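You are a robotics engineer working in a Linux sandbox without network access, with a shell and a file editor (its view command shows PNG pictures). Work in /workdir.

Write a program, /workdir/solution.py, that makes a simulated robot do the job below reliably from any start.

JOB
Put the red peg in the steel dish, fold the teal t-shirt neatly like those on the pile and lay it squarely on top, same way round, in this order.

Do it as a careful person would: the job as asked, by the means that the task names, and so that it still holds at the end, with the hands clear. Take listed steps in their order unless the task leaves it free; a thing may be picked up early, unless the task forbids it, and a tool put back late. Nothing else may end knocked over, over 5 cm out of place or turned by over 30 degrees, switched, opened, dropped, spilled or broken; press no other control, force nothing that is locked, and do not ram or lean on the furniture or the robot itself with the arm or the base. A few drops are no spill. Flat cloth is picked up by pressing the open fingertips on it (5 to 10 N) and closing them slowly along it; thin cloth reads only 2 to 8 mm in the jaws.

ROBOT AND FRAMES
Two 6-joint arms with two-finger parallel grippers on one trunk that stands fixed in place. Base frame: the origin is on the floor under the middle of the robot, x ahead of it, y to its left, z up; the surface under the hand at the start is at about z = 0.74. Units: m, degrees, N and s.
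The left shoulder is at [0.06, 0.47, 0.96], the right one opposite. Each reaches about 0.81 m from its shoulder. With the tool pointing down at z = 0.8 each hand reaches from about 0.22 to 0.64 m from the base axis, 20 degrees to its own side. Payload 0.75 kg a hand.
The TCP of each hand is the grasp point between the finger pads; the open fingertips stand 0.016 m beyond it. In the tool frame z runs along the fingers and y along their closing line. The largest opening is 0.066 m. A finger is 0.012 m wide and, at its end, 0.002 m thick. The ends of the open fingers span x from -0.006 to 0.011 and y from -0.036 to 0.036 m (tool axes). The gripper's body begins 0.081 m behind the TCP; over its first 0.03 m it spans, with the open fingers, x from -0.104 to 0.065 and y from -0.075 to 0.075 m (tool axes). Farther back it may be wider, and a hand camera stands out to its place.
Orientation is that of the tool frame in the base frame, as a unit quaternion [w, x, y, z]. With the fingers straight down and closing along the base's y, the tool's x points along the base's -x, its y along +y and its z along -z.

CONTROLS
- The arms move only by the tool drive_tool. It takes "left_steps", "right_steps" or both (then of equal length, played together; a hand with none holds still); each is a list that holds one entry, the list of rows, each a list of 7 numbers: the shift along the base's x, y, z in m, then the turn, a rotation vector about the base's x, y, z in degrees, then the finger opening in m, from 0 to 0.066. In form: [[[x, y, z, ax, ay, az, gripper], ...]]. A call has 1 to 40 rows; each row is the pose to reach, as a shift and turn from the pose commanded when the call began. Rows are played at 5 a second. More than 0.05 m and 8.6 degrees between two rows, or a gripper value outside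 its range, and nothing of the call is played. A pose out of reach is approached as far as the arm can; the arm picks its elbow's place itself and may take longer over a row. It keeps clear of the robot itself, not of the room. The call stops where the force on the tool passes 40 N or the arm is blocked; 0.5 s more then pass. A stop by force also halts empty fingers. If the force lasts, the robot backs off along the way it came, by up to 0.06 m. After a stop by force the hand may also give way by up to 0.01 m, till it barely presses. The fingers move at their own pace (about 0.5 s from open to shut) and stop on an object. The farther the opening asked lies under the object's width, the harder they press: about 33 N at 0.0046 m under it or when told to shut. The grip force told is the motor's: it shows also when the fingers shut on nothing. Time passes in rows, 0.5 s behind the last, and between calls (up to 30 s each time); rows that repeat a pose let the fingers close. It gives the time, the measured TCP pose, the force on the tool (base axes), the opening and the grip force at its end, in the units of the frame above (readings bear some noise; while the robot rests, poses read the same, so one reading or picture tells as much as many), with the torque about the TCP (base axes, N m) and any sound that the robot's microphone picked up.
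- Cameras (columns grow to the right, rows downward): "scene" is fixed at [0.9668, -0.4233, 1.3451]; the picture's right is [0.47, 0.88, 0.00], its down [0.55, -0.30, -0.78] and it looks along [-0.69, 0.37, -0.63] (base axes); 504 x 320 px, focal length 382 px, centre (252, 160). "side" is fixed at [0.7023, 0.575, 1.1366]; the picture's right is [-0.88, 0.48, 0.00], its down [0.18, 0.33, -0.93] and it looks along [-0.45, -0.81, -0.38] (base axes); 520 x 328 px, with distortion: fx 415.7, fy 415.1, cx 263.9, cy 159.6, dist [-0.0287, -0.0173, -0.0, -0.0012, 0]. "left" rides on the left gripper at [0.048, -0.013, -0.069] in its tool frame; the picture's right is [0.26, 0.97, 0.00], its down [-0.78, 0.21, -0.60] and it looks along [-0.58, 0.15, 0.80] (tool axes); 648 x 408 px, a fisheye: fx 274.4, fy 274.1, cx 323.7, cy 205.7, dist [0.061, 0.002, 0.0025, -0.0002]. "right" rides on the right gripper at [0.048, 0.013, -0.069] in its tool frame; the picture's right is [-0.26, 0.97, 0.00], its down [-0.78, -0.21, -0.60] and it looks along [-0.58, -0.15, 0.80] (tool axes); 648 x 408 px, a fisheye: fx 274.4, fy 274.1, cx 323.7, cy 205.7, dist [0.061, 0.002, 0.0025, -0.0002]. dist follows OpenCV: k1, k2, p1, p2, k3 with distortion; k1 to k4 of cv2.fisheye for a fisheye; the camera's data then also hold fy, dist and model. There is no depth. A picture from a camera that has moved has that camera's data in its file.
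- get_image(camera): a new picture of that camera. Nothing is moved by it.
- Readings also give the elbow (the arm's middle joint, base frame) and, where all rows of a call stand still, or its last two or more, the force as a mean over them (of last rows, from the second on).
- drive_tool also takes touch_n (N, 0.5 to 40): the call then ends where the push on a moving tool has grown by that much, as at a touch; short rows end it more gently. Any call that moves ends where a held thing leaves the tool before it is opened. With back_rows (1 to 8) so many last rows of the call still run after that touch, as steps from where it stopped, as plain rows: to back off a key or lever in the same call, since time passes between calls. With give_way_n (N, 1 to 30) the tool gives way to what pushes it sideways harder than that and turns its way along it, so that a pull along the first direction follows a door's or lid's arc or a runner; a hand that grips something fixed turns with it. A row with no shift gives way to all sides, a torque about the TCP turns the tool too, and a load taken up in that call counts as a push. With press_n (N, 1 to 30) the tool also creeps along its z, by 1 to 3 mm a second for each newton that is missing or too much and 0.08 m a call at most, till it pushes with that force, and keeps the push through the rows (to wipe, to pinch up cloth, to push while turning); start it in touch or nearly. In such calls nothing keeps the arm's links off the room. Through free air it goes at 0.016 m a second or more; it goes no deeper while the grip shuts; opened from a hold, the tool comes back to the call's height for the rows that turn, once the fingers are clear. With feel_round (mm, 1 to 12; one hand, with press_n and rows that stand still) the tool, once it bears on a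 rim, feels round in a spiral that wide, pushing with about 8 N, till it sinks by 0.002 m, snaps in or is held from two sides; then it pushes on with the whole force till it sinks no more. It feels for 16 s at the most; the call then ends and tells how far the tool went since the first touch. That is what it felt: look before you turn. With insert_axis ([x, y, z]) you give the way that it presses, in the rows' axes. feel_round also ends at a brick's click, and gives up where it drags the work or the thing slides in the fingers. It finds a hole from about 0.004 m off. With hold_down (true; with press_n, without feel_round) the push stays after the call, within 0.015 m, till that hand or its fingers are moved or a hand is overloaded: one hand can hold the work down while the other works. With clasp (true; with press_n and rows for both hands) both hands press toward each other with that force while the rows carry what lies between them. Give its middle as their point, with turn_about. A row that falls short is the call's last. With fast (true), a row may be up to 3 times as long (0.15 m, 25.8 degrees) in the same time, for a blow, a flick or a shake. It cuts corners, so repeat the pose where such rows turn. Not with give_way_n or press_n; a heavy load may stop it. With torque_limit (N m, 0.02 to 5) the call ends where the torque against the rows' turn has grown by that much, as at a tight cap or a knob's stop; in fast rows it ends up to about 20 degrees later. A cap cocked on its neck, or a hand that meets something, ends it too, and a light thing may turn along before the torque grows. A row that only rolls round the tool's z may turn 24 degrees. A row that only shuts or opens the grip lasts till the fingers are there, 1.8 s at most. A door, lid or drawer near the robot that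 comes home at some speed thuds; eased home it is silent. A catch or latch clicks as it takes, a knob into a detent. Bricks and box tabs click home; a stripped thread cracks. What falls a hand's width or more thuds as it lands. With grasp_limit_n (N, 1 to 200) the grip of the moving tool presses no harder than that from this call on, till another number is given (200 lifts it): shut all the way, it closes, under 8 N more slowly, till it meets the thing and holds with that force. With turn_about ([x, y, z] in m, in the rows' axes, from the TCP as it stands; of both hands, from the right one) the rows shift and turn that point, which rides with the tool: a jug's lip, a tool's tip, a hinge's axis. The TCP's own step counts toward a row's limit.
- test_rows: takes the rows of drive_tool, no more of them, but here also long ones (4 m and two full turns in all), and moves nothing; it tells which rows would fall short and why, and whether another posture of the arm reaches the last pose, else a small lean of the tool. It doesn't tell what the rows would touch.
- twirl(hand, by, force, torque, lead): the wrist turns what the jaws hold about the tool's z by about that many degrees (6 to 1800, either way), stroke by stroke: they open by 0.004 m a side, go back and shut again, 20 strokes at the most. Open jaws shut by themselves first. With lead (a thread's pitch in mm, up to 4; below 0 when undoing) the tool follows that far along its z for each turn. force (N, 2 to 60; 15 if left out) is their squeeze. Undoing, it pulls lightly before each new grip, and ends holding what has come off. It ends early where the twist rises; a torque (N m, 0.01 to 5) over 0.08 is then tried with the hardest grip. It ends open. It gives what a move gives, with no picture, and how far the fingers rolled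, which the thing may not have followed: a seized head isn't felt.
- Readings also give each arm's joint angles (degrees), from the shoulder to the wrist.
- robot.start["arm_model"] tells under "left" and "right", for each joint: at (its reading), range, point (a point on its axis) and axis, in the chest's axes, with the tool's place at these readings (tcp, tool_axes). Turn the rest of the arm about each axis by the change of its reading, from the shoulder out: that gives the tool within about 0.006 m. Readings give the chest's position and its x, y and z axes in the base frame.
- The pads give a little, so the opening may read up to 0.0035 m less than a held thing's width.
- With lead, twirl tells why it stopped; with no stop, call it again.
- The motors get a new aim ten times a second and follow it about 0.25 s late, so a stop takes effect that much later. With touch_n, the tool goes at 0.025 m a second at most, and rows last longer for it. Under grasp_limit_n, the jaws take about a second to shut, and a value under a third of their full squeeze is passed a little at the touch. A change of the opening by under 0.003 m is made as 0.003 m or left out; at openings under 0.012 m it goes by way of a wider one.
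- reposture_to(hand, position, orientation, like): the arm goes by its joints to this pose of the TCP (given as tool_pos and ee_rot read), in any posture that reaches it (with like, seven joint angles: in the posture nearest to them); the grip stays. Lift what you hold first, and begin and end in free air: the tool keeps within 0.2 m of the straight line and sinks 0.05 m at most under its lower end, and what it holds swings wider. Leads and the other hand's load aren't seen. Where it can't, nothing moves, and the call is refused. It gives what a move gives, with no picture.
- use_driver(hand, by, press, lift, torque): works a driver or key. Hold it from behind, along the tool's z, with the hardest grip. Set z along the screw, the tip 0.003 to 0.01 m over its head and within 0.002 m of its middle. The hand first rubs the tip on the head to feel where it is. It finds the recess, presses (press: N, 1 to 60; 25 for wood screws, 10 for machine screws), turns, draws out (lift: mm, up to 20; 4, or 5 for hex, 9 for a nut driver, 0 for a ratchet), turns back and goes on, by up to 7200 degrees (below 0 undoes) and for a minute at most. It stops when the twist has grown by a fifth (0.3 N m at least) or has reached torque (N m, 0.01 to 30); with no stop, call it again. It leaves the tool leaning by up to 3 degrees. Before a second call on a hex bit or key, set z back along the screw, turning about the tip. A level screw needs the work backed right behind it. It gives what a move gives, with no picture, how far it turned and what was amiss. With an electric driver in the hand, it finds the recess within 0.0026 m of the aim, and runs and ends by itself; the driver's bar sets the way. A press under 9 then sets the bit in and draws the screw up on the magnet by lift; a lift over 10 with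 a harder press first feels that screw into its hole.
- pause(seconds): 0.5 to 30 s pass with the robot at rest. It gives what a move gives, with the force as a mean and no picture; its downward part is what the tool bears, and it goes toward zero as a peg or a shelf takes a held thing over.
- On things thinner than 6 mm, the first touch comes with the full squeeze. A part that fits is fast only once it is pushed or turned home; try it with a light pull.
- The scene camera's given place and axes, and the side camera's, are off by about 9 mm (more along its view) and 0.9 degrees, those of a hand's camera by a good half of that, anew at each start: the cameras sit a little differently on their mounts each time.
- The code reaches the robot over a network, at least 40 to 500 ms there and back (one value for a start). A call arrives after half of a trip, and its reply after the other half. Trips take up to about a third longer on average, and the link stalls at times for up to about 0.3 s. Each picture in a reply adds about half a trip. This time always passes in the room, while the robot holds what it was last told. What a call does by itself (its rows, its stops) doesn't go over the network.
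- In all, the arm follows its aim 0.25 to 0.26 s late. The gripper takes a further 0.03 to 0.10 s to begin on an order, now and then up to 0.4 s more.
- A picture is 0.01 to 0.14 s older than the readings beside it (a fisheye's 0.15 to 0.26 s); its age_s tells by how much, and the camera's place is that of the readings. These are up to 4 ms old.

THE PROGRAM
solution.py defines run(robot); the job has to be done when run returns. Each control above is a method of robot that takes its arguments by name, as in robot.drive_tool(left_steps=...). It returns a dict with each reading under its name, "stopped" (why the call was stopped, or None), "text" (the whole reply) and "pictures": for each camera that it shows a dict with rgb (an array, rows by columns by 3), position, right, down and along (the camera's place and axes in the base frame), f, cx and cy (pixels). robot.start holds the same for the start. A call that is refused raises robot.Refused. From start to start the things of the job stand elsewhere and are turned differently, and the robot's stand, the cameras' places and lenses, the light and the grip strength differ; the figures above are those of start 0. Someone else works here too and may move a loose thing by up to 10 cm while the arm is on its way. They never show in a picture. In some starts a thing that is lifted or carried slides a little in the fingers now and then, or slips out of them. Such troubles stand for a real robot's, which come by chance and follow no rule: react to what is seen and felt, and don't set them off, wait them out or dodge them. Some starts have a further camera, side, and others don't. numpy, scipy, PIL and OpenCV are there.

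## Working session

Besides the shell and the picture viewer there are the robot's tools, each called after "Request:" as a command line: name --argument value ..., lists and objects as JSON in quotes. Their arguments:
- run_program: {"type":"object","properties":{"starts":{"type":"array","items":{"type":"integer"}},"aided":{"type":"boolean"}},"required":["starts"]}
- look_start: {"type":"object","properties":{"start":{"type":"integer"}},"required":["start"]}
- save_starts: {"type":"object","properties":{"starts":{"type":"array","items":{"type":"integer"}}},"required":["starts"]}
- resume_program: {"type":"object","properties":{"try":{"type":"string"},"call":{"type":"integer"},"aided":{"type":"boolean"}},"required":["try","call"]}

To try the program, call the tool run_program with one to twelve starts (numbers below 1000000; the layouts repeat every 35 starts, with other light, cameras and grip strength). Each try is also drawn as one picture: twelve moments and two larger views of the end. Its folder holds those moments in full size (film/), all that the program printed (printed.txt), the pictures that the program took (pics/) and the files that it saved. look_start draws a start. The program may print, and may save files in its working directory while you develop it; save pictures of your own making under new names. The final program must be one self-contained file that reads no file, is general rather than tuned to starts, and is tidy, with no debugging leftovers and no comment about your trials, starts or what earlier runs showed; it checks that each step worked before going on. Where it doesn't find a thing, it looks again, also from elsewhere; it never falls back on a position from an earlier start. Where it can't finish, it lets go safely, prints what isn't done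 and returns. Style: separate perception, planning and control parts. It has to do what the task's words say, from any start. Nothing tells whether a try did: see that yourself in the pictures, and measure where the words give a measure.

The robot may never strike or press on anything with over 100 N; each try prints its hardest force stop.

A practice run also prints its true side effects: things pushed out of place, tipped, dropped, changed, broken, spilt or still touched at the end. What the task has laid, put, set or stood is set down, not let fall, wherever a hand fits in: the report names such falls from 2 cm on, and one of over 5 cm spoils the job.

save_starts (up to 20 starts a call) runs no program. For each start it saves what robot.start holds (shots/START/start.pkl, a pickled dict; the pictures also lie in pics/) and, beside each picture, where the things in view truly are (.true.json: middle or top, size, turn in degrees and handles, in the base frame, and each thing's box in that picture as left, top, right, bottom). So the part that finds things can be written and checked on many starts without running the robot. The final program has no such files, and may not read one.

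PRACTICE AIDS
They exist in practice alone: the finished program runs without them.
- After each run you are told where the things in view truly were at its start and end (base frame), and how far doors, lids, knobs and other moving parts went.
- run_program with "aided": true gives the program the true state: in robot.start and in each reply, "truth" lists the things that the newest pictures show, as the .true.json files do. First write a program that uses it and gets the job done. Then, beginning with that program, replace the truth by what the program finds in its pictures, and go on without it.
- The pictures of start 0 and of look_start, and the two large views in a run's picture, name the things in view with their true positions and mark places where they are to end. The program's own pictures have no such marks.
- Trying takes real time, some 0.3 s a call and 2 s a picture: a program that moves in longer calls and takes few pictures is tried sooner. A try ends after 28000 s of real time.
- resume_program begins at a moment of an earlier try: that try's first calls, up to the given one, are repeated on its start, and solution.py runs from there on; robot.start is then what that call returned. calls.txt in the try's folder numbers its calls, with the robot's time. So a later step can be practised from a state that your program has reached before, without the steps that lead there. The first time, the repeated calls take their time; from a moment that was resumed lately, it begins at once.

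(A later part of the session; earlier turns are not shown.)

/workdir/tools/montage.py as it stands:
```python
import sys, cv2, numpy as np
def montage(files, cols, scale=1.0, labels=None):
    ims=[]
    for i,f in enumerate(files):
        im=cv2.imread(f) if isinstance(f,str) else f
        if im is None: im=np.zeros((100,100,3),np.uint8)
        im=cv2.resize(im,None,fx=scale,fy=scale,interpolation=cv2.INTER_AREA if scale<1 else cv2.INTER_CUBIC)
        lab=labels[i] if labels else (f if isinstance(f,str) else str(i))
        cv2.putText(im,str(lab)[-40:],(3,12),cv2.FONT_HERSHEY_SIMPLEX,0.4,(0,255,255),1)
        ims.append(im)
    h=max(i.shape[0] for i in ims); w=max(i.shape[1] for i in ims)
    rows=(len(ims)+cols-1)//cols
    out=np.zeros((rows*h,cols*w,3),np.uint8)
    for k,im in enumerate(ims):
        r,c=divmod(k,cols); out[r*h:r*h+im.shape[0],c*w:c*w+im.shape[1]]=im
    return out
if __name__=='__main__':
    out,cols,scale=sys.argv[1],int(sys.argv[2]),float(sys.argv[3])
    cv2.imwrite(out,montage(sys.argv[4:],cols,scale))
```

Request:
run_program --starts '[75,76,79,81,82,83,84,85,86,88,95,97]'

```text
start 75: the program ran to its end; ended at 502 s after 244 calls; force stops 0; side effects: none; picture: runs/031_start75/film.png
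truly, at the start (base frame, m): red peg middle [0.348, -0.059, 0.748], turned -24.0 degrees; tee dish top [0.51, -0.3, 0.744], turned -90.0 degrees; teal t-shirt middle [0.462, 0.195, 0.742], its own corners (two of the hem, then the upper outer ends) [[0.244, 0.011, 0.742], [0.218, 0.343, 0.742], [0.557, 0.456, 0.743], [0.596, -0.047, 0.743]], the middle of its top edge [0.664, 0.211, 0.742], 100% lying open; folded orange t-shirt middle [0.299, -0.359, 0.792], turned -96.0 degrees; folded yellow t-shirt middle [0.309, -0.365, 0.771], turned -95.0 degrees; folded red t-shirt middle [0.303, -0.361, 0.75], turned -97.0 degrees; steel dish middle [0.51, -0.3, 0.754], turned -90.0 degrees
truly, at the end (base frame, m): red peg middle [0.494, -0.325, 0.752], turned -82.0 degrees; tee dish top [0.506, -0.322, 0.744], turned -88.0 degrees; teal t-shirt middle [0.304, -0.358, 0.813], its own corners (two of the hem, then the upper outer ends) [[0.394, -0.35, 0.809], [0.386, -0.46, 0.808], [0.366, -0.312, 0.816], [0.353, -0.427, 0.814]], the middle of its top edge [0.419, -0.373, 0.804], 28% lying open; steel dish middle [0.506, -0.322, 0.754], turned -88.0 degrees; folded orange t-shirt middle [0.311, -0.359, 0.792], turned -98.0 degrees; folded yellow t-shirt middle [0.321, -0.366, 0.771], turned -97.0 degrees; folded red t-shirt middle [0.316, -0.366, 0.75], turned -98.0 degrees; red peg box middle [0.38, -0.555, 0.755], turned -3.0 degrees; green key cap middle [0.32, 0.535, 0.75], turned 180.0 degrees; silver key cap middle [0.245, 0.535, 0.75], turned 180.0 degrees; purple whitener bottle middle [0.48, -0.66, 0.775], turned -90.0 degrees; yellow laundry soap middle [0.245, -0.555, 0.755], turned 3.0 degrees; green starch box middle [0.37, -0.65, 0.756], turned 1.0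 degrees; silver key cap middle [0.32, 0.59, 0.75], turned 180.0 degrees; black display block middle [0.415, 0.59, 0.746], turned -90.0 degrees; silver key cap middle [0.245, 0.59, 0.75], turned 180.0 degrees
truly, parts that move: brown carton left wall turns from 90 (shut) to 0 (open) degrees: 2 at the start, 2 to 2 on the way, 2 at the end; brown carton left bottom flap turns from 90 (shut) to 0 (open) degrees: 0 at the start, 0 to 0 on the way, 0 at the end; brown carton left top flap turns from 90 (shut) to 0 (open) degrees: 0 at the start, 0 to 0 on the way, 0 at the end
Done.

start 76: the program ran to its end; ended at 321 s after 196 calls; force stops 0; side effects: none; picture: runs/031_start76/film.png
truly, at the start (base frame, m): red peg middle [0.282, -0.172, 0.748], turned -126.0 degrees; tee dish top [0.56, -0.35, 0.744], turned -90.0 degrees; teal t-shirt middle [0.493, 0.182, 0.742], its own corners (two of the hem, then the upper outer ends) [[0.288, -0.016, 0.742], [0.24, 0.314, 0.742], [0.571, 0.448, 0.743], [0.643, -0.052, 0.743]], the middle of its top edge [0.694, 0.211, 0.742], 100% lying open; folded orange t-shirt middle [0.343, -0.39, 0.792], turned -87.0 degrees; folded yellow t-shirt middle [0.356, -0.388, 0.771], turned -86.0 degrees; folded red t-shirt middle [0.349, -0.385, 0.75], turned -88.0 degrees; steel dish middle [0.56, -0.35, 0.754], turned -90.0 degrees
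truly, at the end (base frame, m): red peg middle [0.555, -0.345, 0.752], turned 88.0 degrees; tee dish top [0.56, -0.35, 0.744], turned -90.0 degrees; teal t-shirt middle [0.344, -0.38, 0.814], its own corners (two of the hem, then the upper outer ends) [[0.443, -0.306, 0.811], [0.446, -0.464, 0.806], [0.382, -0.317, 0.819], [0.4, -0.443, 0.814]], the middle of its top edge [0.454, -0.377, 0.804], 28% lying open; steel dish middle [0.56, -0.35, 0.754], turned -90.0 degrees; folded orange t-shirt middle [0.347, -0.387, 0.792], turned -88.0 degrees; folded yellow t-shirt middle [0.361, -0.385, 0.771], turned -88.0 degrees; folded red t-shirt middle [0.357, -0.384, 0.75], turned -88.0 degrees; green key cap middle [0.37, 0.485, 0.75], turned 180.0 degrees; silver key cap middle [0.295, 0.485, 0.75], turned 180.0 degrees; red peg box middle [0.43, -0.605, 0.755], turned -3.0 degrees; silver key cap middle [0.37, 0.54, 0.75], turned 180.0 degrees; silver key cap middle [0.295, 0.54, 0.75], turned 180.0 degrees; black display block middle [0.465, 0.54, 0.746], turned -90.0 degrees; purple whitener bottle middle [0.53, -0.71, 0.775], turned -90.0 degrees; silver key cap middle [0.37, 0.595, 0.75], turned 180.0 degrees; red key cap middle [0.295, 0.595, 0.75], turned 180.0 degrees
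truly, parts that move: brown carton left wall turns from 90 (shut) to 0 (open) degrees: 2 at the start, 2 to 2 on the way, 2 at the end; brown carton left bottom flap turns from 90 (shut) to 0 (open) degrees: 0 at the start, 0 to 0 on the way, 0 at the end; brown carton left top flap turns from 90 (shut) to 0 (open) degrees: 0 at the start, 0 to 0 on the way, 0 at the end
Done.

start 79: the program ran to its end; ended at 383 s after 207 calls; force stops 0; side effects: none; picture: runs/031_start79/film.png
truly, at the start (base frame, m): red peg middle [0.332, -0.154, 0.748], turned -148.0 degrees; tee dish top [0.51, -0.3, 0.744], turned -90.0 degrees; teal t-shirt middle [0.438, 0.18, 0.742], its own corners (two of the hem, then the upper outer ends) [[0.222, -0.006, 0.742], [0.193, 0.326, 0.742], [0.531, 0.442, 0.743], [0.574, -0.061, 0.743]], the middle of its top edge [0.64, 0.198, 0.742], 100% lying open; folded orange t-shirt middle [0.297, -0.328, 0.792], turned -95.0 degrees; folded yellow t-shirt middle [0.307, -0.334, 0.771], turned -94.0 degrees; steel dish middle [0.51, -0.3, 0.754], turned -90.0 degrees; folded red t-shirt middle [0.301, -0.33, 0.75], turned -97.0 degrees; red peg box middle [0.38, -0.555, 0.755], turned -3.0 degrees; yellow laundry soap middle [0.245, -0.555, 0.755], turned 3.0 degrees
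truly, at the end (base frame, m): red peg middle [0.503, -0.302, 0.752], turned 89.0 degrees; tee dish top [0.51, -0.3, 0.744], turned -90.0 degrees; teal t-shirt middle [0.308, -0.319, 0.814], its own corners (two of the hem, then the upper outer ends) [[0.404, -0.278, 0.807], [0.383, -0.416, 0.809], [0.361, -0.271, 0.817], [0.386, -0.373, 0.804]], the middle of its top edge [0.42, -0.351, 0.804], 28% lying open; steel dish middle [0.51, -0.3, 0.754], turned -90.0 degrees; folded orange t-shirt middle [0.312, -0.326, 0.792], turned -97.0 degrees; folded yellow t-shirt middle [0.322, -0.333, 0.771], turned -96.0 degrees; folded red t-shirt middle [0.318, -0.334, 0.75], turned -98.0 degrees; red peg box middle [0.38, -0.555, 0.755], turned -3.0 degrees; green key cap middle [0.32, 0.535, 0.75], turned 180.0 degrees; silver key cap middle [0.245, 0.535, 0.75], turned 180.0 degrees; purple whitener bottle middle [0.48, -0.66, 0.775], turned -90.0 degrees; silver key cap middle [0.32, 0.59, 0.75], turned 180.0 degrees; yellow laundry soap middle [0.245, -0.555, 0.755], turned 3.0 degrees; silver key cap middle [0.245, 0.59, 0.75], turned 180.0 degrees; black display block middle [0.415, 0.59, 0.746], turned -90.0 degrees; green starch box middle [0.37, -0.65, 0.756], turned 1.0 degrees
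truly, parts that move: brown carton left wall turns from 90 (shut) to 0 (open) degrees: 2 at the start, 2 to 2 on the way, 2 at the end; brown carton left bottom flap turns from 90 (shut) to 0 (open) degrees: 0 at the start, 0 to 0 on the way, 0 at the end
Done.

start 81: the program ran to its end; ended at 306 s after 179 calls; force stops 0; side effects: none; picture: runs/031_start81/film.png
truly, at the start (base frame, m): red peg middle [0.444, -0.211, 0.748], turned -60.0 degrees; tee dish top [0.56, -0.35, 0.744], turned -90.0 degrees; teal t-shirt middle [0.471, 0.111, 0.742], its own corners (two of the hem, then the upper outer ends) [[0.265, -0.086, 0.742], [0.219, 0.243, 0.742], [0.55, 0.377, 0.743], [0.62, -0.123, 0.743]], the middle of its top edge [0.672, 0.139, 0.742], 100% lying open; folded orange t-shirt middle [0.344, -0.411, 0.792], turned -87.0 degrees; folded yellow t-shirt middle [0.357, -0.41, 0.771], turned -86.0 degrees; folded red t-shirt middle [0.351, -0.407, 0.75], turned -89.0 degrees; steel dish middle [0.56, -0.35, 0.754], turned -90.0 degrees
truly, at the end (base frame, m): red peg middle [0.555, -0.344, 0.752], turned -87.0 degrees; tee dish top [0.56, -0.35, 0.744], turned -90.0 degrees; teal t-shirt middle [0.355, -0.407, 0.814], its own corners (two of the hem, then the upper outer ends) [[0.447, -0.346, 0.807], [0.443, -0.48, 0.806], [0.404, -0.349, 0.818], [0.413, -0.472, 0.818]], the middle of its top edge [0.473, -0.407, 0.798], 28% lying open; steel dish middle [0.56, -0.35, 0.754], turned -90.0 degrees; folded orange t-shirt middle [0.355, -0.413, 0.792], turned -91.0 degrees; folded yellow t-shirt middle [0.366, -0.413, 0.771], turned -90.0 degrees; folded red t-shirt middle [0.362, -0.413, 0.75], turned -90.0 degrees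; green key cap middle [0.37, 0.485, 0.75], turned 180.0 degrees; red peg box middle [0.43, -0.605, 0.755], turned -3.0 degrees; silver key cap middle [0.37, 0.54, 0.75], turned 180.0 degrees; black display block middle [0.465, 0.54, 0.746], turned -90.0 degrees; purple whitener bottle middle [0.53, -0.71, 0.775], turned -90.0 degrees; silver key cap middle [0.37, 0.595, 0.75], turned 180.0 degrees; yellow laundry soap middle [0.295, -0.605, 0.755], turned 3.0 degrees; green starch box middle [0.42, -0.7, 0.756], turned 1.0 degrees
truly, parts that move: brown carton left wall turns from 90 (shut) to 0 (open) degrees: 2 at the start, 2 to 2 on the way, 2 at the end; brown carton left bottom flap turns from 90 (shut) to 0 (open) degrees: 0 at the start, 0 to 0 on the way, 0 at the end
Done.

start 82: the program ran to its end; ended at 313 s after 196 calls; force stops 0; side effects: none; picture: runs/031_start82/film.png
truly, at the start (base frame, m): red peg middle [0.313, -0.161, 0.748], turned -4.0 degrees; tee dish top [0.56, -0.35, 0.744], turned -90.0 degrees; teal t-shirt middle [0.482, 0.127, 0.742], its own corners (two of the hem, then the upper outer ends) [[0.252, -0.042, 0.742], [0.249, 0.291, 0.742], [0.595, 0.38, 0.743], [0.599, -0.125, 0.743]], the middle of its top edge [0.685, 0.129, 0.742], 100% lying open; folded orange t-shirt middle [0.34, -0.397, 0.792], turned -90.0 degrees; folded yellow t-shirt middle [0.353, -0.398, 0.771], turned -89.0 degrees; folded red t-shirt middle [0.345, -0.395, 0.75], turned -91.0 degrees; steel dish middle [0.56, -0.35, 0.754], turned -90.0 degrees
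truly, at the end (base frame, m): red peg middle [0.553, -0.348, 0.752], turned -92.0 degrees; tee dish top [0.56, -0.35, 0.744], turned -90.0 degrees; teal t-shirt middle [0.338, -0.39, 0.815], its own corners (two of the hem, then the upper outer ends) [[0.439, -0.337, 0.807], [0.441, -0.473, 0.811], [0.374, -0.327, 0.823], [0.365, -0.433, 0.807]], the middle of its top edge [0.451, -0.393, 0.804], 27% lying open; steel dish middle [0.56, -0.35, 0.754], turned -90.0 degrees; folded orange t-shirt middle [0.347, -0.396, 0.792], turned -92.0 degrees; folded yellow t-shirt middle [0.358, -0.398, 0.771], turned -92.0 degrees; folded red t-shirt middle [0.354, -0.397, 0.75], turned -92.0 degrees; green key cap middle [0.37, 0.485, 0.75], turned 180.0 degrees; silver key cap middle [0.295, 0.485, 0.75], turned 180.0 degrees; red peg box middle [0.43, -0.605, 0.755], turned -3.0 degrees; silver key cap middle [0.37, 0.54, 0.75], turned 180.0 degrees; silver key cap middle [0.295, 0.54, 0.75], turned 180.0 degrees; black display block middle [0.465, 0.54, 0.746], turned -90.0 degrees; purple whitener bottle middle [0.53, -0.71, 0.775], turned -90.0 degrees; silver key cap middle [0.37, 0.595, 0.75], turned 180.0 degrees; red key cap middle [0.295, 0.595, 0.75], turned 180.0 degrees
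truly, parts that move: brown carton left wall turns from 90 (shut) to 0 (open) degrees: 2 at the start, 2 to 2 on the way, 2 at the end; brown carton left bottom flap turns from 90 (shut) to 0 (open) degrees: 0 at the start, 0 to 0 on the way, 0 at the end
Done.

start 83: the program ran to its end; ended at 306 s after 187 calls; force stops 0; side effects: none; picture: runs/031_start83/film.png
truly, at the start (base frame, m): red peg middle [0.382, -0.114, 0.748], turned -43.0 degrees; tee dish top [0.56, -0.35, 0.744], turned -90.0 degrees; teal t-shirt middle [0.476, 0.146, 0.742], its own corners (two of the hem, then the upper outer ends) [[0.261, -0.04, 0.742], [0.231, 0.291, 0.742], [0.568, 0.408, 0.743], [0.613, -0.095, 0.743]], the middle of its top edge [0.678, 0.165, 0.742], 100% lying open; folded orange t-shirt middle [0.349, -0.403, 0.792], turned -86.0 degrees; folded yellow t-shirt middle [0.362, -0.401, 0.771], turned -85.0 degrees; folded red t-shirt middle [0.356, -0.398, 0.75], turned -87.0 degrees; steel dish middle [0.56, -0.35, 0.754], turned -90.0 degrees
truly, at the end (base frame, m): red peg middle [0.555, -0.347, 0.752], turned -93.0 degrees; tee dish top [0.56, -0.35, 0.744], turned -90.0 degrees; teal t-shirt middle [0.353, -0.395, 0.816], its own corners (two of the hem, then the upper outer ends) [[0.442, -0.33, 0.804], [0.438, -0.469, 0.81], [0.387, -0.395, 0.811], [0.416, -0.455, 0.822]], the middle of its top edge [0.467, -0.392, 0.804], 28% lying open; steel dish middle [0.56, -0.35, 0.754], turned -90.0 degrees; folded orange t-shirt middle [0.357, -0.4, 0.792], turned -89.0 degrees; folded yellow t-shirt middle [0.371, -0.399, 0.771], turned -89.0 degrees; folded red t-shirt middle [0.366, -0.399, 0.75], turned -89.0 degrees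; green key cap middle [0.37, 0.485, 0.75], turned 180.0 degrees; red peg box middle [0.43, -0.605, 0.755], turned -3.0 degrees; silver key cap middle [0.37, 0.54, 0.75], turned 180.0 degrees; black display block middle [0.465, 0.54, 0.746], turned -90.0 degrees; purple whitener bottle middle [0.53, -0.71, 0.775], turned -90.0 degrees; yellow laundry soap middle [0.295, -0.605, 0.755], turned 3.0 degrees; green starch box middle [0.42, -0.7, 0.756], turned 1.0 degrees
truly, parts that move: brown carton left wall turns from 90 (shut) to 0 (open) degrees: 2 at the start, 2 to 2 on the way, 2 at the end; brown carton left bottom flap turns from 90 (shut) to 0 (open) degrees: 0 at the start, 0 to 0 on the way, 0 at the end
Done.

start 84: the program ran to its end; ended at 327 s after 188 calls; force stops 0; side effects: none; picture: runs/031_start84/film.png
truly, at the start (base frame, m): red peg middle [0.378, -0.248, 0.748], turned 121.0 degrees; tee dish top [0.51, -0.35, 0.744], turned -90.0 degrees; teal t-shirt middle [0.451, 0.131, 0.742], its own corners (two of the hem, then the upper outer ends) [[0.216, -0.03, 0.742], [0.224, 0.302, 0.742], [0.572, 0.38, 0.743], [0.56, -0.124, 0.743]], the middle of its top edge [0.654, 0.126, 0.742], 100% lying open; folded orange t-shirt middle [0.303, -0.426, 0.792], turned -89.0 degrees; folded yellow t-shirt middle [0.316, -0.426, 0.771], turned -88.0 degrees; steel dish middle [0.51, -0.35, 0.754], turned -90.0 degrees; folded red t-shirt middle [0.307, -0.423, 0.75], turned -90.0 degrees; red peg box middle [0.38, -0.605, 0.755], turned -3.0 degrees
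truly, at the end (base frame, m): red peg middle [0.502, -0.347, 0.752], turned 87.0 degrees; tee dish top [0.51, -0.35, 0.744], turned -90.0 degrees; teal t-shirt middle [0.314, -0.423, 0.815], its own corners (two of the hem, then the upper outer ends) [[0.415, -0.35, 0.807], [0.404, -0.496, 0.807], [0.354, -0.402, 0.811], [0.363, -0.497, 0.814]], the middle of its top edge [0.429, -0.425, 0.804], 28% lying open; steel dish middle [0.51, -0.35, 0.754], turned -90.0 degrees; folded orange t-shirt middle [0.321, -0.426, 0.792], turned -92.0 degrees; folded yellow t-shirt middle [0.332, -0.428, 0.771], turned -91.0 degrees; folded red t-shirt middle [0.327, -0.428, 0.75], turned -92.0 degrees; red peg box middle [0.38, -0.605, 0.755], turned -3.0 degrees; purple whitener bottle middle [0.48, -0.71, 0.775], turned -90.0 degrees; yellow laundry soap middle [0.245, -0.605, 0.755], turned 3.0 degrees; green starch box middle [0.37, -0.7, 0.756], turned 1.0 degrees
truly, parts that move: brown carton left wall turns from 90 (shut) to 0 (open) degrees: 2 at the start, 2 to 2 on the way, 2 at the end; brown carton left bottom flap turns from 90 (shut) to 0 (open) degrees: 0 at the start, 0 to 0 on the way, 0 at the end; brown carton left top flap turns from 90 (shut) to 0 (open) degrees: 0 at the start, 0 to 0 on the way, 0 at the end
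Done.

start 85: the program ran to its end; ended at 335 s after 178 calls; force stops 0; side effects: none; picture: runs/031_start85/film.png
truly, at the start (base frame, m): red peg middle [0.314, -0.147, 0.748], turned -111.0 degrees; tee dish top [0.56, -0.3, 0.744], turned -90.0 degrees; teal t-shirt middle [0.484, 0.172, 0.742], its own corners (two of the hem, then the upper outer ends) [[0.267, -0.013, 0.742], [0.24, 0.319, 0.742], [0.578, 0.433, 0.743], [0.619, -0.07, 0.743]], the middle of its top edge [0.686, 0.189, 0.742], 100% lying open; folded orange t-shirt middle [0.344, -0.354, 0.792], turned -88.0 degrees; folded yellow t-shirt middle [0.357, -0.353, 0.771], turned -87.0 degrees; folded red t-shirt middle [0.35, -0.35, 0.75], turned -89.0 degrees; steel dish middle [0.56, -0.3, 0.754], turned -90.0 degrees; yellow laundry soap middle [0.295, -0.555, 0.755], turned 3.0 degrees; red peg box middle [0.43, -0.555, 0.755], turned -3.0 degrees
truly, at the end (base frame, m): red peg middle [0.554, -0.301, 0.752], turned 89.0 degrees; tee dish top [0.558, -0.301, 0.744], turned -90.0 degrees; teal t-shirt middle [0.346, -0.349, 0.816], its own corners (two of the hem, then the upper outer ends) [[0.432, -0.3, 0.805], [0.442, -0.405, 0.809], [0.393, -0.3, 0.826], [0.413, -0.409, 0.822]], the middle of its top edge [0.455, -0.351, 0.804], 26% lying open; steel dish middle [0.558, -0.301, 0.754], turned -90.0 degrees; folded orange t-shirt middle [0.345, -0.355, 0.792], turned -90.0 degrees; folded yellow t-shirt middle [0.357, -0.355, 0.771], turned -90.0 degrees; folded red t-shirt middle [0.352, -0.354, 0.75], turned -90.0 degrees; red peg box middle [0.43, -0.555, 0.755], turned -3.0 degrees; purple whitener bottle middle [0.53, -0.66, 0.775], turned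 -90.0 degrees; yellow laundry soap middle [0.295, -0.555, 0.755], turned 3.0 degrees; green starch box middle [0.42, -0.65, 0.756], turned 1.0 degrees
truly, parts that move: brown carton left wall turns from 90 (shut) to 0 (open) degrees: 2 at the start, 2 to 2 on the way, 2 at the end; brown carton left bottom flap turns from 90 (shut) to 0 (open) degrees: 0 at the start, 0 to 0 on the way, 0 at the end; brown carton left top flap turns from 90 (shut) to 0 (open) degrees: 0 at the start, 0 to 0 on the way, 0 at the end
Done.

start 86: the program ran to its end; ended at 326 s after 188 calls; force stops 0; side effects: none; picture: runs/031_start86/film.png
truly, at the start (base frame, m): red peg middle [0.396, -0.099, 0.748], turned -174.0 degrees; tee dish top [0.56, -0.35, 0.744], turned -90.0 degrees; teal t-shirt middle [0.474, 0.128, 0.742], its own corners (two of the hem, then the upper outer ends) [[0.261, -0.061, 0.742], [0.227, 0.27, 0.742], [0.563, 0.391, 0.743], [0.614, -0.111, 0.743]], the middle of its top edge [0.676, 0.149, 0.742], 100% lying open; folded orange t-shirt middle [0.356, -0.434, 0.792], turned -91.0 degrees; folded yellow t-shirt middle [0.367, -0.436, 0.771], turned -90.0 degrees; folded red t-shirt middle [0.36, -0.432, 0.75], turned -92.0 degrees; steel dish middle [0.56, -0.35, 0.754], turned -90.0 degrees; green key cap middle [0.37, 0.485, 0.75], turned 180.0 degrees; silver key cap middle [0.295, 0.485, 0.75], turned 180.0 degrees
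truly, at the end (base frame, m): red peg middle [0.555, -0.349, 0.752], turned 92.0 degrees; tee dish top [0.559, -0.351, 0.744], turned -90.0 degrees; teal t-shirt middle [0.344, -0.432, 0.815], its own corners (two of the hem, then the upper outer ends) [[0.446, -0.385, 0.806], [0.436, -0.479, 0.807], [0.387, -0.377, 0.821], [0.384, -0.506, 0.815]], the middle of its top edge [0.462, -0.436, 0.804], 26% lying open; steel dish middle [0.559, -0.351, 0.754], turned -90.0 degrees; folded orange t-shirt middle [0.356, -0.436, 0.792], turned -93.0 degrees; folded yellow t-shirt middle [0.366, -0.439, 0.771], turned -93.0 degrees; folded red t-shirt middle [0.363, -0.438, 0.75], turned -93.0 degrees; green key cap middle [0.37, 0.485, 0.75], turned 180.0 degrees; silver key cap middle [0.295, 0.485, 0.75], turned 180.0 degrees; red peg box middle [0.43, -0.605, 0.755], turned -3.0 degrees; silver key cap middle [0.37, 0.54, 0.75], turned 180.0 degrees; silver key cap middle [0.295, 0.54, 0.75], turned 180.0 degrees; black display block middle [0.465, 0.54, 0.746], turned -90.0 degrees; purple whitener bottle middle [0.53, -0.71, 0.775], turned -90.0 degrees; yellow laundry soap middle [0.295, -0.605, 0.755], turned 3.0 degrees; silver key cap middle [0.37, 0.595, 0.75], turned 180.0 degrees
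truly, parts that move: brown carton left wall turns from 90 (shut) to 0 (open) degrees: 2 at the start, 2 to 2 on the way, 2 at the end; brown carton left bottom flap turns from 90 (shut) to 0 (open) degrees: 0 at the start, 0 to 0 on the way, 0 at the end; brown carton left top flap turns from 90 (shut) to 0 (open) degrees: 0 at the start, 0 to 0 on the way, 0 at the end
Done.

start 88: the program ran to its end; ended at 345 s after 199 calls; force stops 0; side effects: none; picture: runs/031_start88/film.png
truly, at the start (base frame, m): red peg middle [0.406, -0.185, 0.748], turned -155.0 degrees; tee dish top [0.51, -0.35, 0.744], turned -90.0 degrees; teal t-shirt middle [0.472, 0.165, 0.742], its own corners (two of the hem, then the upper outer ends) [[0.249, -0.013, 0.742], [0.232, 0.32, 0.742], [0.574, 0.423, 0.743], [0.6, -0.081, 0.743]], the middle of its top edge [0.675, 0.176, 0.742], 100% lying open; folded orange t-shirt middle [0.297, -0.377, 0.792], turned -88.0 degrees; folded yellow t-shirt middle [0.31, -0.376, 0.771], turned -87.0 degrees; steel dish middle [0.51, -0.35, 0.754], turned -90.0 degrees; folded red t-shirt middle [0.302, -0.373, 0.75], turned -90.0 degrees; red peg box middle [0.38, -0.605, 0.755], turned -3.0 degrees; yellow laundry soap middle [0.245, -0.605, 0.755], turned 3.0 degrees
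truly, at the end (base frame, m): red peg middle [0.504, -0.348, 0.752], turned 89.0 degrees; tee dish top [0.507, -0.351, 0.744], turned -90.0 degrees; teal t-shirt middle [0.306, -0.363, 0.817], its own corners (two of the hem, then the upper outer ends) [[0.41, -0.303, 0.807], [0.381, -0.394, 0.806], [0.34, -0.307, 0.822], [0.394, -0.387, 0.805]], the middle of its top edge [0.421, -0.375, 0.804], 27% lying open; steel dish middle [0.507, -0.351, 0.754], turned -90.0 degrees; folded orange t-shirt middle [0.312, -0.374, 0.792], turned -91.0 degrees; folded yellow t-shirt middle [0.323, -0.375, 0.771], turned -91.0 degrees; folded red t-shirt middle [0.318, -0.375, 0.75], turned -92.0 degrees; red peg box middle [0.38, -0.605, 0.755], turned -3.0 degrees; black display block middle [0.415, 0.54, 0.746], turned -90.0 degrees; purple whitener bottle middle [0.48, -0.71, 0.775], turned -90.0 degrees; yellow laundry soap middle [0.245, -0.605, 0.755], turned 3.0 degrees; silver key cap middle [0.32, 0.595, 0.75], turned 180.0 degrees; green starch box middle [0.37, -0.7, 0.756], turned 1.0 degrees
truly, parts that move: brown carton left wall turns from 90 (shut) to 0 (open) degrees: 2 at the start, 2 to 2 on the way, 2 at the end; brown carton left bottom flap turns from 90 (shut) to 0 (open) degrees: 0 at the start, 0 to 0 on the way, 0 at the end
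Done.

start 95: the program ran to its end; ended at 330 s after 185 calls; force stops 0; side effects: none; picture: runs/031_start95/film.png
truly, at the start (base frame, m): red peg middle [0.349, -0.073, 0.748], turned 162.0 degrees; tee dish top [0.56, -0.3, 0.744], turned -90.0 degrees; teal t-shirt middle [0.471, 0.161, 0.742], its own corners (two of the hem, then the upper outer ends) [[0.265, -0.036, 0.742], [0.219, 0.293, 0.742], [0.55, 0.427, 0.743], [0.62, -0.073, 0.743]], the middle of its top edge [0.672, 0.189, 0.742], 100% lying open; folded orange t-shirt middle [0.353, -0.376, 0.792], turned -96.0 degrees; folded yellow t-shirt middle [0.363, -0.383, 0.771], turned -95.0 degrees; folded red t-shirt middle [0.358, -0.379, 0.75], turned -98.0 degrees; steel dish middle [0.56, -0.3, 0.754], turned -90.0 degrees; red peg box middle [0.43, -0.555, 0.755], turned -3.0 degrees; yellow laundry soap middle [0.295, -0.555, 0.755], turned 3.0 degrees
truly, at the end (base frame, m): red peg middle [0.555, -0.296, 0.752], turned 88.0 degrees; tee dish top [0.56, -0.3, 0.744], turned -90.0 degrees; teal t-shirt middle [0.352, -0.373, 0.818], its own corners (two of the hem, then the upper outer ends) [[0.468, -0.336, 0.806], [0.433, -0.435, 0.813], [0.408, -0.342, 0.826], [0.399, -0.425, 0.818]], the middle of its top edge [0.454, -0.397, 0.804], 26% lying open; steel dish middle [0.56, -0.3, 0.754], turned -90.0 degrees; folded orange t-shirt middle [0.349, -0.378, 0.792], turned -98.0 degrees; folded yellow t-shirt middle [0.359, -0.387, 0.771], turned -98.0 degrees; folded red t-shirt middle [0.356, -0.384, 0.75], turned -98.0 degrees; red peg box middle [0.43, -0.555, 0.755], turned -3.0 degrees; purple whitener bottle middle [0.53, -0.66, 0.775], turned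 -90.0 degrees; yellow laundry soap middle [0.295, -0.555, 0.755], turned 3.0 degrees; green starch box middle [0.42, -0.65, 0.756], turned 1.0 degrees
truly, parts that move: brown carton left wall turns from 90 (shut) to 0 (open) degrees: 2 at the start, 2 to 2 on the way, 2 at the end; brown carton left bottom flap turns from 90 (shut) to 0 (open) degrees: 0 at the start, 0 to 0 on the way, 0 at the end; brown carton left top flap turns from 90 (shut) to 0 (open) degrees: 0 at the start, 0 to 0 on the way, 0 at the end
Done.

start 97: the program ran to its end; ended at 330 s after 189 calls; force stops 0; side effects: none; picture: runs/031_start97/film.png
truly, at the start (base frame, m): red peg middle [0.257, -0.21, 0.748], turned -60.0 degrees; tee dish top [0.56, -0.35, 0.744], turned -90.0 degrees; teal t-shirt middle [0.491, 0.108, 0.742], its own corners (two of the hem, then the upper outer ends) [[0.275, -0.078, 0.742], [0.246, 0.254, 0.742], [0.584, 0.37, 0.743], [0.627, -0.133, 0.743]], the middle of its top edge [0.693, 0.126, 0.742], 100% lying open; folded orange t-shirt middle [0.341, -0.435, 0.792], turned -88.0 degrees; folded yellow t-shirt middle [0.354, -0.435, 0.771], turned -87.0 degrees; folded red t-shirt middle [0.347, -0.431, 0.75], turned -90.0 degrees; steel dish middle [0.56, -0.35, 0.754], turned -90.0 degrees
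truly, at the end (base frame, m): red peg middle [0.553, -0.345, 0.752], turned -91.0 degrees; tee dish top [0.56, -0.35, 0.744], turned -90.0 degrees; teal t-shirt middle [0.351, -0.417, 0.812], its own corners (two of the hem, then the upper outer ends) [[0.417, -0.334, 0.746], [0.439, -0.458, 0.807], [0.408, -0.361, 0.814], [0.442, -0.438, 0.805]], the middle of its top edge [0.46, -0.416, 0.803], 27% lying open; steel dish middle [0.56, -0.35, 0.754], turned -90.0 degrees; folded orange t-shirt middle [0.347, -0.444, 0.792], turned -92.0 degrees; folded yellow t-shirt middle [0.358, -0.444, 0.771], turned -91.0 degrees; folded red t-shirt middle [0.355, -0.437, 0.75], turned -90.0 degrees; green key cap middle [0.37, 0.485, 0.75], turned 180.0 degrees; silver key cap middle [0.295, 0.485, 0.75], turned 180.0 degrees; red peg box middle [0.43, -0.605, 0.755], turned -3.0 degrees; silver key cap middle [0.37, 0.54, 0.75], turned 180.0 degrees; silver key cap middle [0.295, 0.54, 0.75], turned 180.0 degrees; black display block middle [0.465, 0.54, 0.746], turned -90.0 degrees; purple whitener bottle middle [0.53, -0.71, 0.775], turned -90.0 degrees; silver key cap middle [0.37, 0.595, 0.75], turned 180.0 degrees; red key cap middle [0.295, 0.595, 0.75], turned 180.0 degrees
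truly, parts that move: brown carton left wall turns from 90 (shut) to 0 (open) degrees: 2 at the start, 2 to 2 on the way, 2 at the end; brown carton left bottom flap turns from 90 (shut) to 0 (open) degrees: 0 at the start, 0 to 0 on the way, 0 at the end; brown carton left top flap turns from 90 (shut) to 0 (open) degrees: 0 at the start, 0 to 0 on the way, 0 at the end
Not done: lay the t-shirt squarely on the pile.
```

```bash
cd /workdir && cmp solution.py final_v3.py && echo same && python3 tools/edges.py 031 75,76,79,81,82,83,84,85,86,88,95,97
```

```text
same
75 front back left right (mm beyond the pile): [10  5  3 18] size 238 204 pile 223 183
76 front back left right (mm beyond the pile): [10  1 12  8] size 237 205 pile 226 185
79 front back left right (mm beyond the pile): [18  7  7  8] size 247 201 pile 222 186
81 front back left right (mm beyond the pile): [16  0 16  1] size 244 207 pile 228 190
82 front back left right (mm beyond the pile): [ 8  5 13  9] size 232 200 pile 219 178
83 front back left right (mm beyond the pile): [11  2 13  5] size 239 202 pile 226 184
84 front back left right (mm beyond the pile): [13  4 15  8] size 243 209 pile 226 186
85 front back left right (mm beyond the pile): [10 -4 10  0] size 232 196 pile 226 186
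86 front back left right (mm beyond the pile): [ 5  9  5 -5] size 238 186 pile 224 186
88 front back left right (mm beyond the pile): [10  8 19 -4] size 242 201 pile 224 186
95 front back left right (mm beyond the pile): [13 -3  9  8] size 227 195 pile 217 178
97 front back left right (mm beyond the pile): [14  0 31 -7] size 242 208 pile 228 184
```

```bash
cd /workdir && ls runs/031_start97 runs/031_start97/film && cat runs/031_start97/printed.txt && cat tools/edges.py && cat tools/endfilm.py
```

```text
runs/031_start97:
calls.txt
film
film.png
pics
printed.txt
solution.py

runs/031_start97/film:
00_0s.png
01_18s.png
02_47s.png
03_64s.png
04_82s.png
05_103s.png
06_132s.png
07_161s.png
08_195s.png
09_230s.png
10_288s.png
11_330s.png
Not done: lay the t-shirt squarely on the pile.
import sys,glob,json,cv2,numpy as np; sys.path.insert(0,'tools')
from geo import project; from montage import montage
# edges.py run starts : the shirt's outline against the bare pile's, from two pictures taken at nearly the same pose
run,starts=sys.argv[1],sys.argv[2].split(','); ims=[];labs=[]
def load(f):
    p=json.load(open(f[:-3]+'json')); p={k:np.array(v) if isinstance(v,list) else v for k,v in p.items()}; p['bgr']=cv2.imread(f); return p
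def rect(p,c,a,z):
    S,T=np.meshgrid(np.arange(.16,-.16,-.001),np.arange(.15,-.15,-.001),indexing='ij')
    P=np.stack([c[0]+S*np.cos(a)-T*np.sin(a),c[1]+S*np.sin(a)+T*np.cos(a),np.full_like(S,z)],-1)
    uv=project(p,P.reshape(-1,3)); uv=(uv[0] if isinstance(uv,tuple) else uv).reshape(*S.shape,2).astype(np.float32)
    return cv2.remap(p['bgr'],uv[...,0],uv[...,1],cv2.INTER_LINEAR)
def masks(im):
    b,g,r=np.moveaxis(cv2.GaussianBlur(im.astype(np.float32),(0,0),1),-1,0)
    big=lambda m:max(cv2.findContours(cv2.morphologyEx(m.astype(np.uint8),cv2.MORPH_OPEN,np.ones((3,3))),0,1)[0],key=cv2.contourArea,default=np.zeros((1,1,2),np.int32))
    return big((np.minimum(g,b)-r)/(g+12)>0.2),big((r-b>0.33*(r+12)))
for s in starts:
    F=[load(f) for f in sorted(glob.glob(f'runs/{run}_start{s}/pics/*_right.png'))[-22:]]
    F=[p for p in F if p['right'][1]>0.9 and p['position'][2]>1.05 and abs(p['position'][1]+0.15)<0.05]
    A=[[cv2.contourArea(c) for c in masks(rect(p,(0.33,-0.15),0,0.8))] for p in F]
    bare=[p for p,a in zip(F,A) if a[1]>30000][-1]; done=[p for p,a in zip(F,A) if a[0]>30000][-1]
    c,a=np.array([0.33,-0.15]),0
    for _ in range(3):
        (u,v),(w,h),r=cv2.minAreaRect(masks(rect(bare,c,a,0.792))[1]); r=(r+45)%90-45
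        ds,dt=(160-v)/1e3,(150-u)/1e3; c=c+[ds*np.cos(a)-dt*np.sin(a),ds*np.sin(a)+dt*np.cos(a)]; a-=np.radians(r)
    P=masks(rect(bare,c,a,0.792))[1]; im=rect(done,c,a,0.808); C=masks(im)[0]
    ext=lambda c:np.array([160-c[:,0,1].min(),c[:,0,1].max()-160,150-c[:,0,0].min(),c[:,0,0].max()-150])
    e,q=ext(C),ext(P); print(s,'front back left right (mm beyond the pile):',e-q,'size',e[:2].sum(),e[2:].sum(),'pile',q[:2].sum(),q[2:].sum())
    im=np.clip(im*(150/np.percentile(im[80:240,80:220,1],60)),0,255).astype(np.uint8); cv2.drawContours(im,[P],0,(0,0,255),1); ims.append(im); labs.append(s)
cv2.imwrite('viz/m1.png',montage(ims,4,1.2,labs))
import sys,glob,json,cv2,numpy as np; sys.path.insert(0,'tools')
from montage import montage
# endfilm.py run starts cols scale back,back : right-camera pictures counted from the end
run,starts,cols,scale=sys.argv[1],sys.argv[2].split(','),int(sys.argv[3]),float(sys.argv[4]); ims=[];labs=[]
for s in starts:
    F=sorted(glob.glob(f'runs/{run}_start{s}/pics/*_right.png'))
    for b in sys.argv[5].split(','):
        ims.append(cv2.imread(F[-int(b)])[:300,100:560]); labs.append(s+' '+F[-int(b)].split('/')[-1][:3])
cv2.imwrite('viz/m1.png',montage(ims,cols,scale,labs))
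```

View /workdir/viz/m1.png

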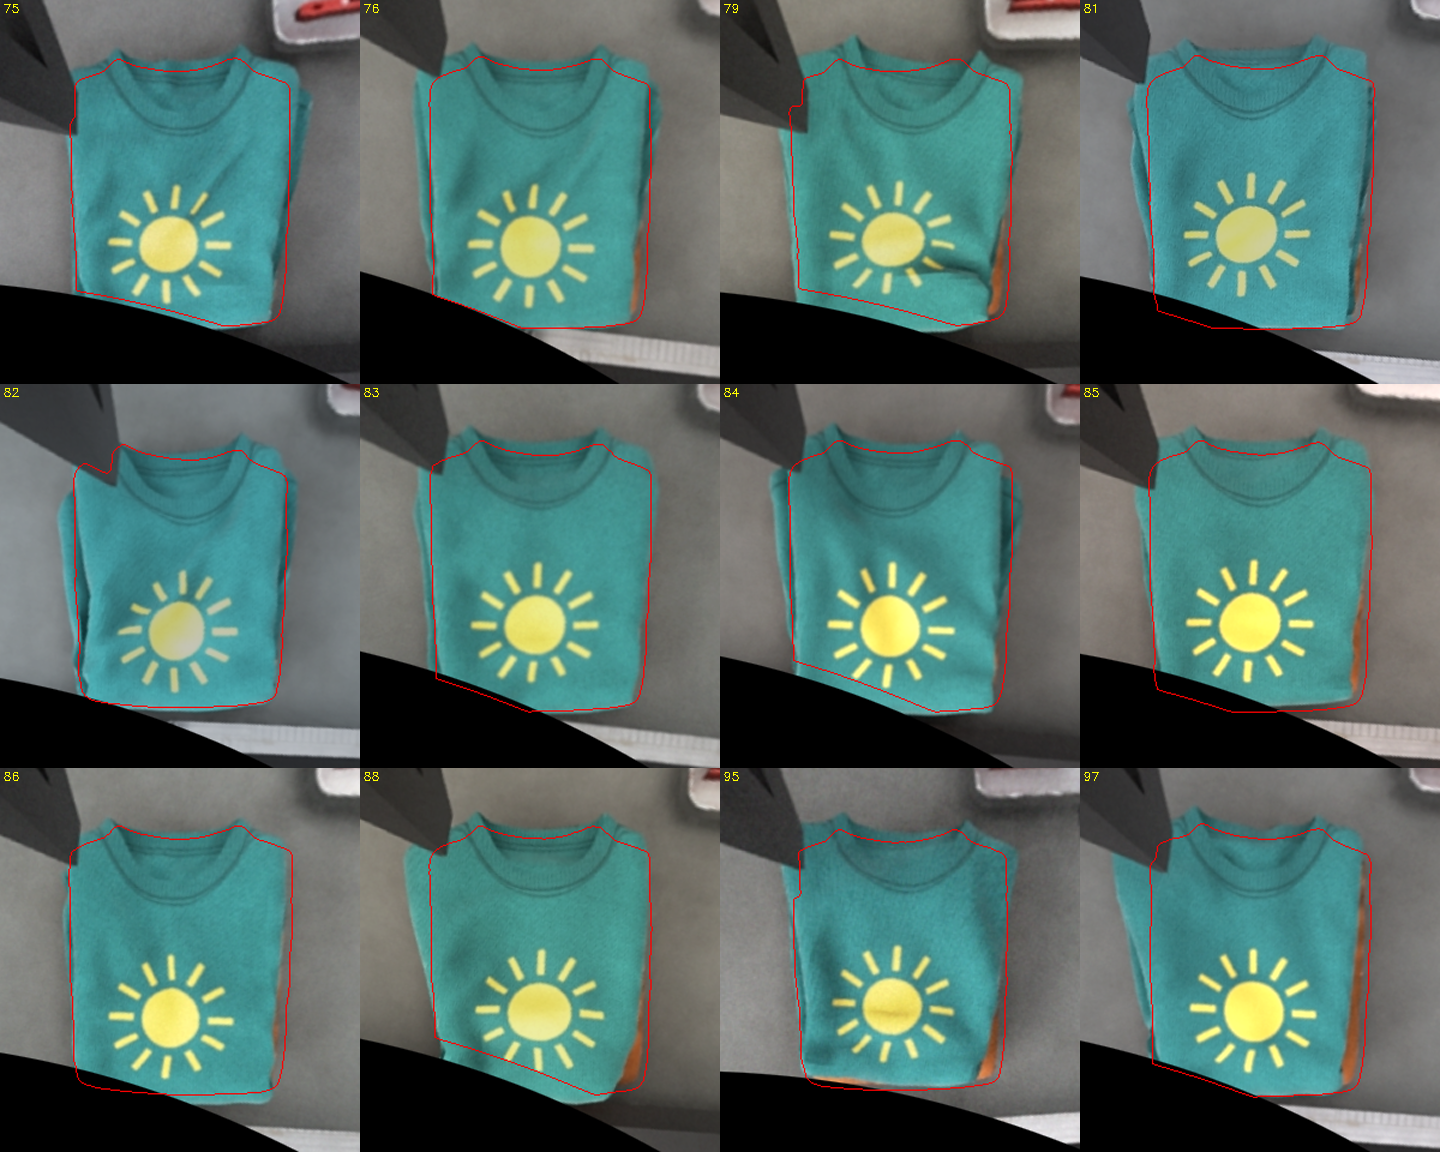

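View /workdir/runs/031_start97/film.png

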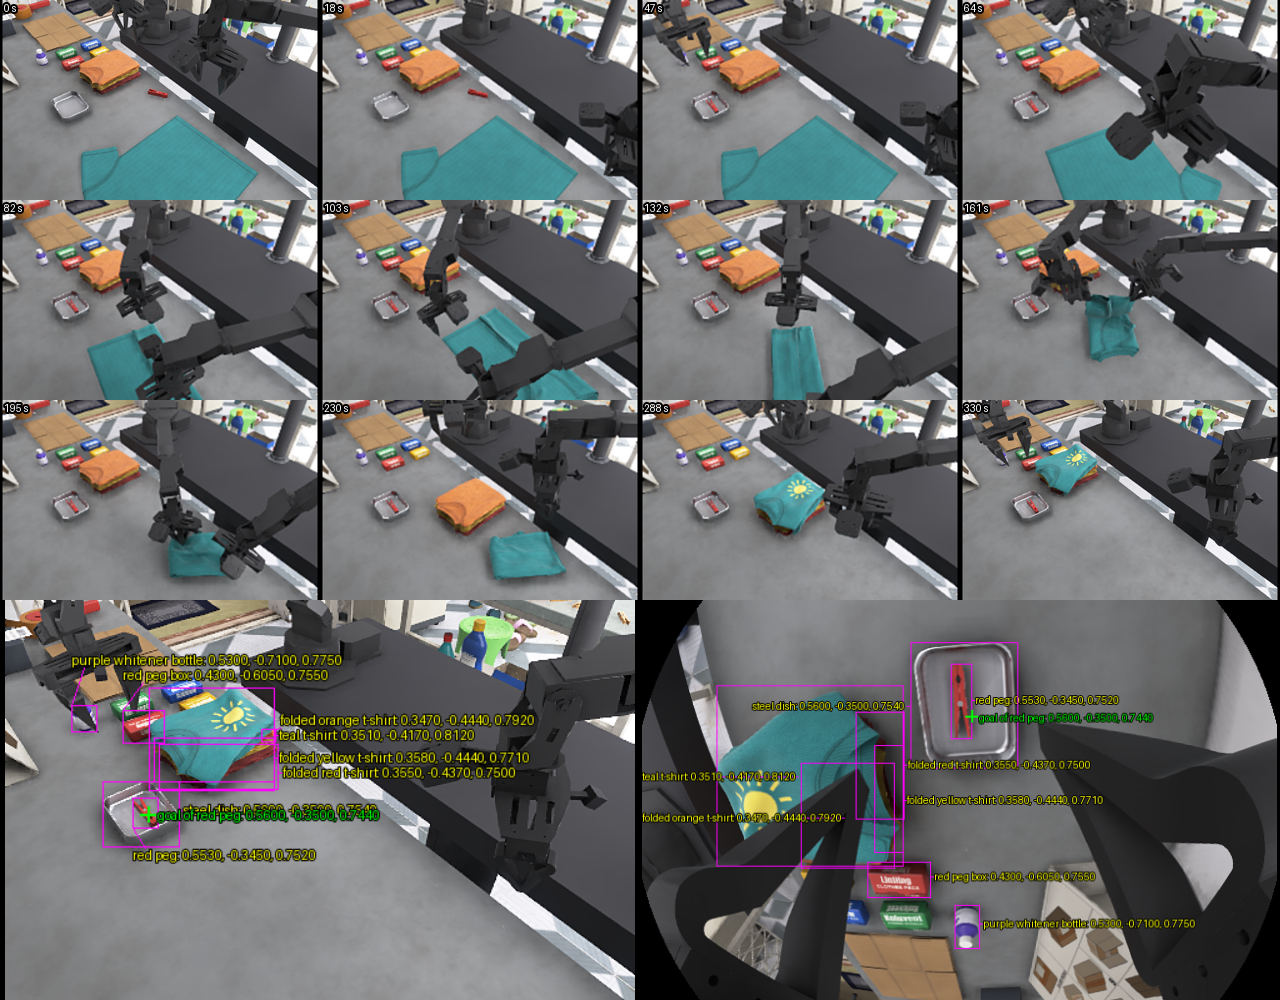

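```bash
cd /workdir && cat > tools/lastfilm.py <<'EOF'
import sys,glob,cv2,numpy as np; sys.path.insert(0,'tools')
from montage import montage
run,starts=sys.argv[1],sys.argv[2].split(','); ims=[];labs=[]
for s in starts:
    f=sorted(glob.glob(f'runs/{run}_start{s}/film/*.png'))[-1]
    im=cv2.imread(f); b,g,r=np.moveaxis(im.astype(np.float32),-1,0)
    m=((np.minimum(g,b)-r)/(g+12)>0.25).astype(np.uint8)
    n,l,st,c=cv2.connectedComponentsWithStats(m); k=1+np.argmax(st[1:,4]); u,v=map(int,c[k])
    pad=cv2.copyMakeBorder(im,100,100,100,100,0)
    ims.append(cv2.resize(pad[v+100-50:v+100+60,u+100-70:u+100+70],None,fx=2.6,fy=2.6,interpolation=cv2.INTER_CUBIC)); labs.append(s)
print(im.shape)
cv2.imwrite('viz/m1.png',montage(ims,4,1.0,labs))
EOF
python3 tools/lastfilm.py 031 75,76,79,81,82,83,84,85,86,88,95,97; cp viz/m1.png viz/m2.png; python3 tools/endfilm.py 031 75,76,79,81,82,83,84,85,86,88,95,97 4 0.85 3
```

```text
(400, 640, 3)
```

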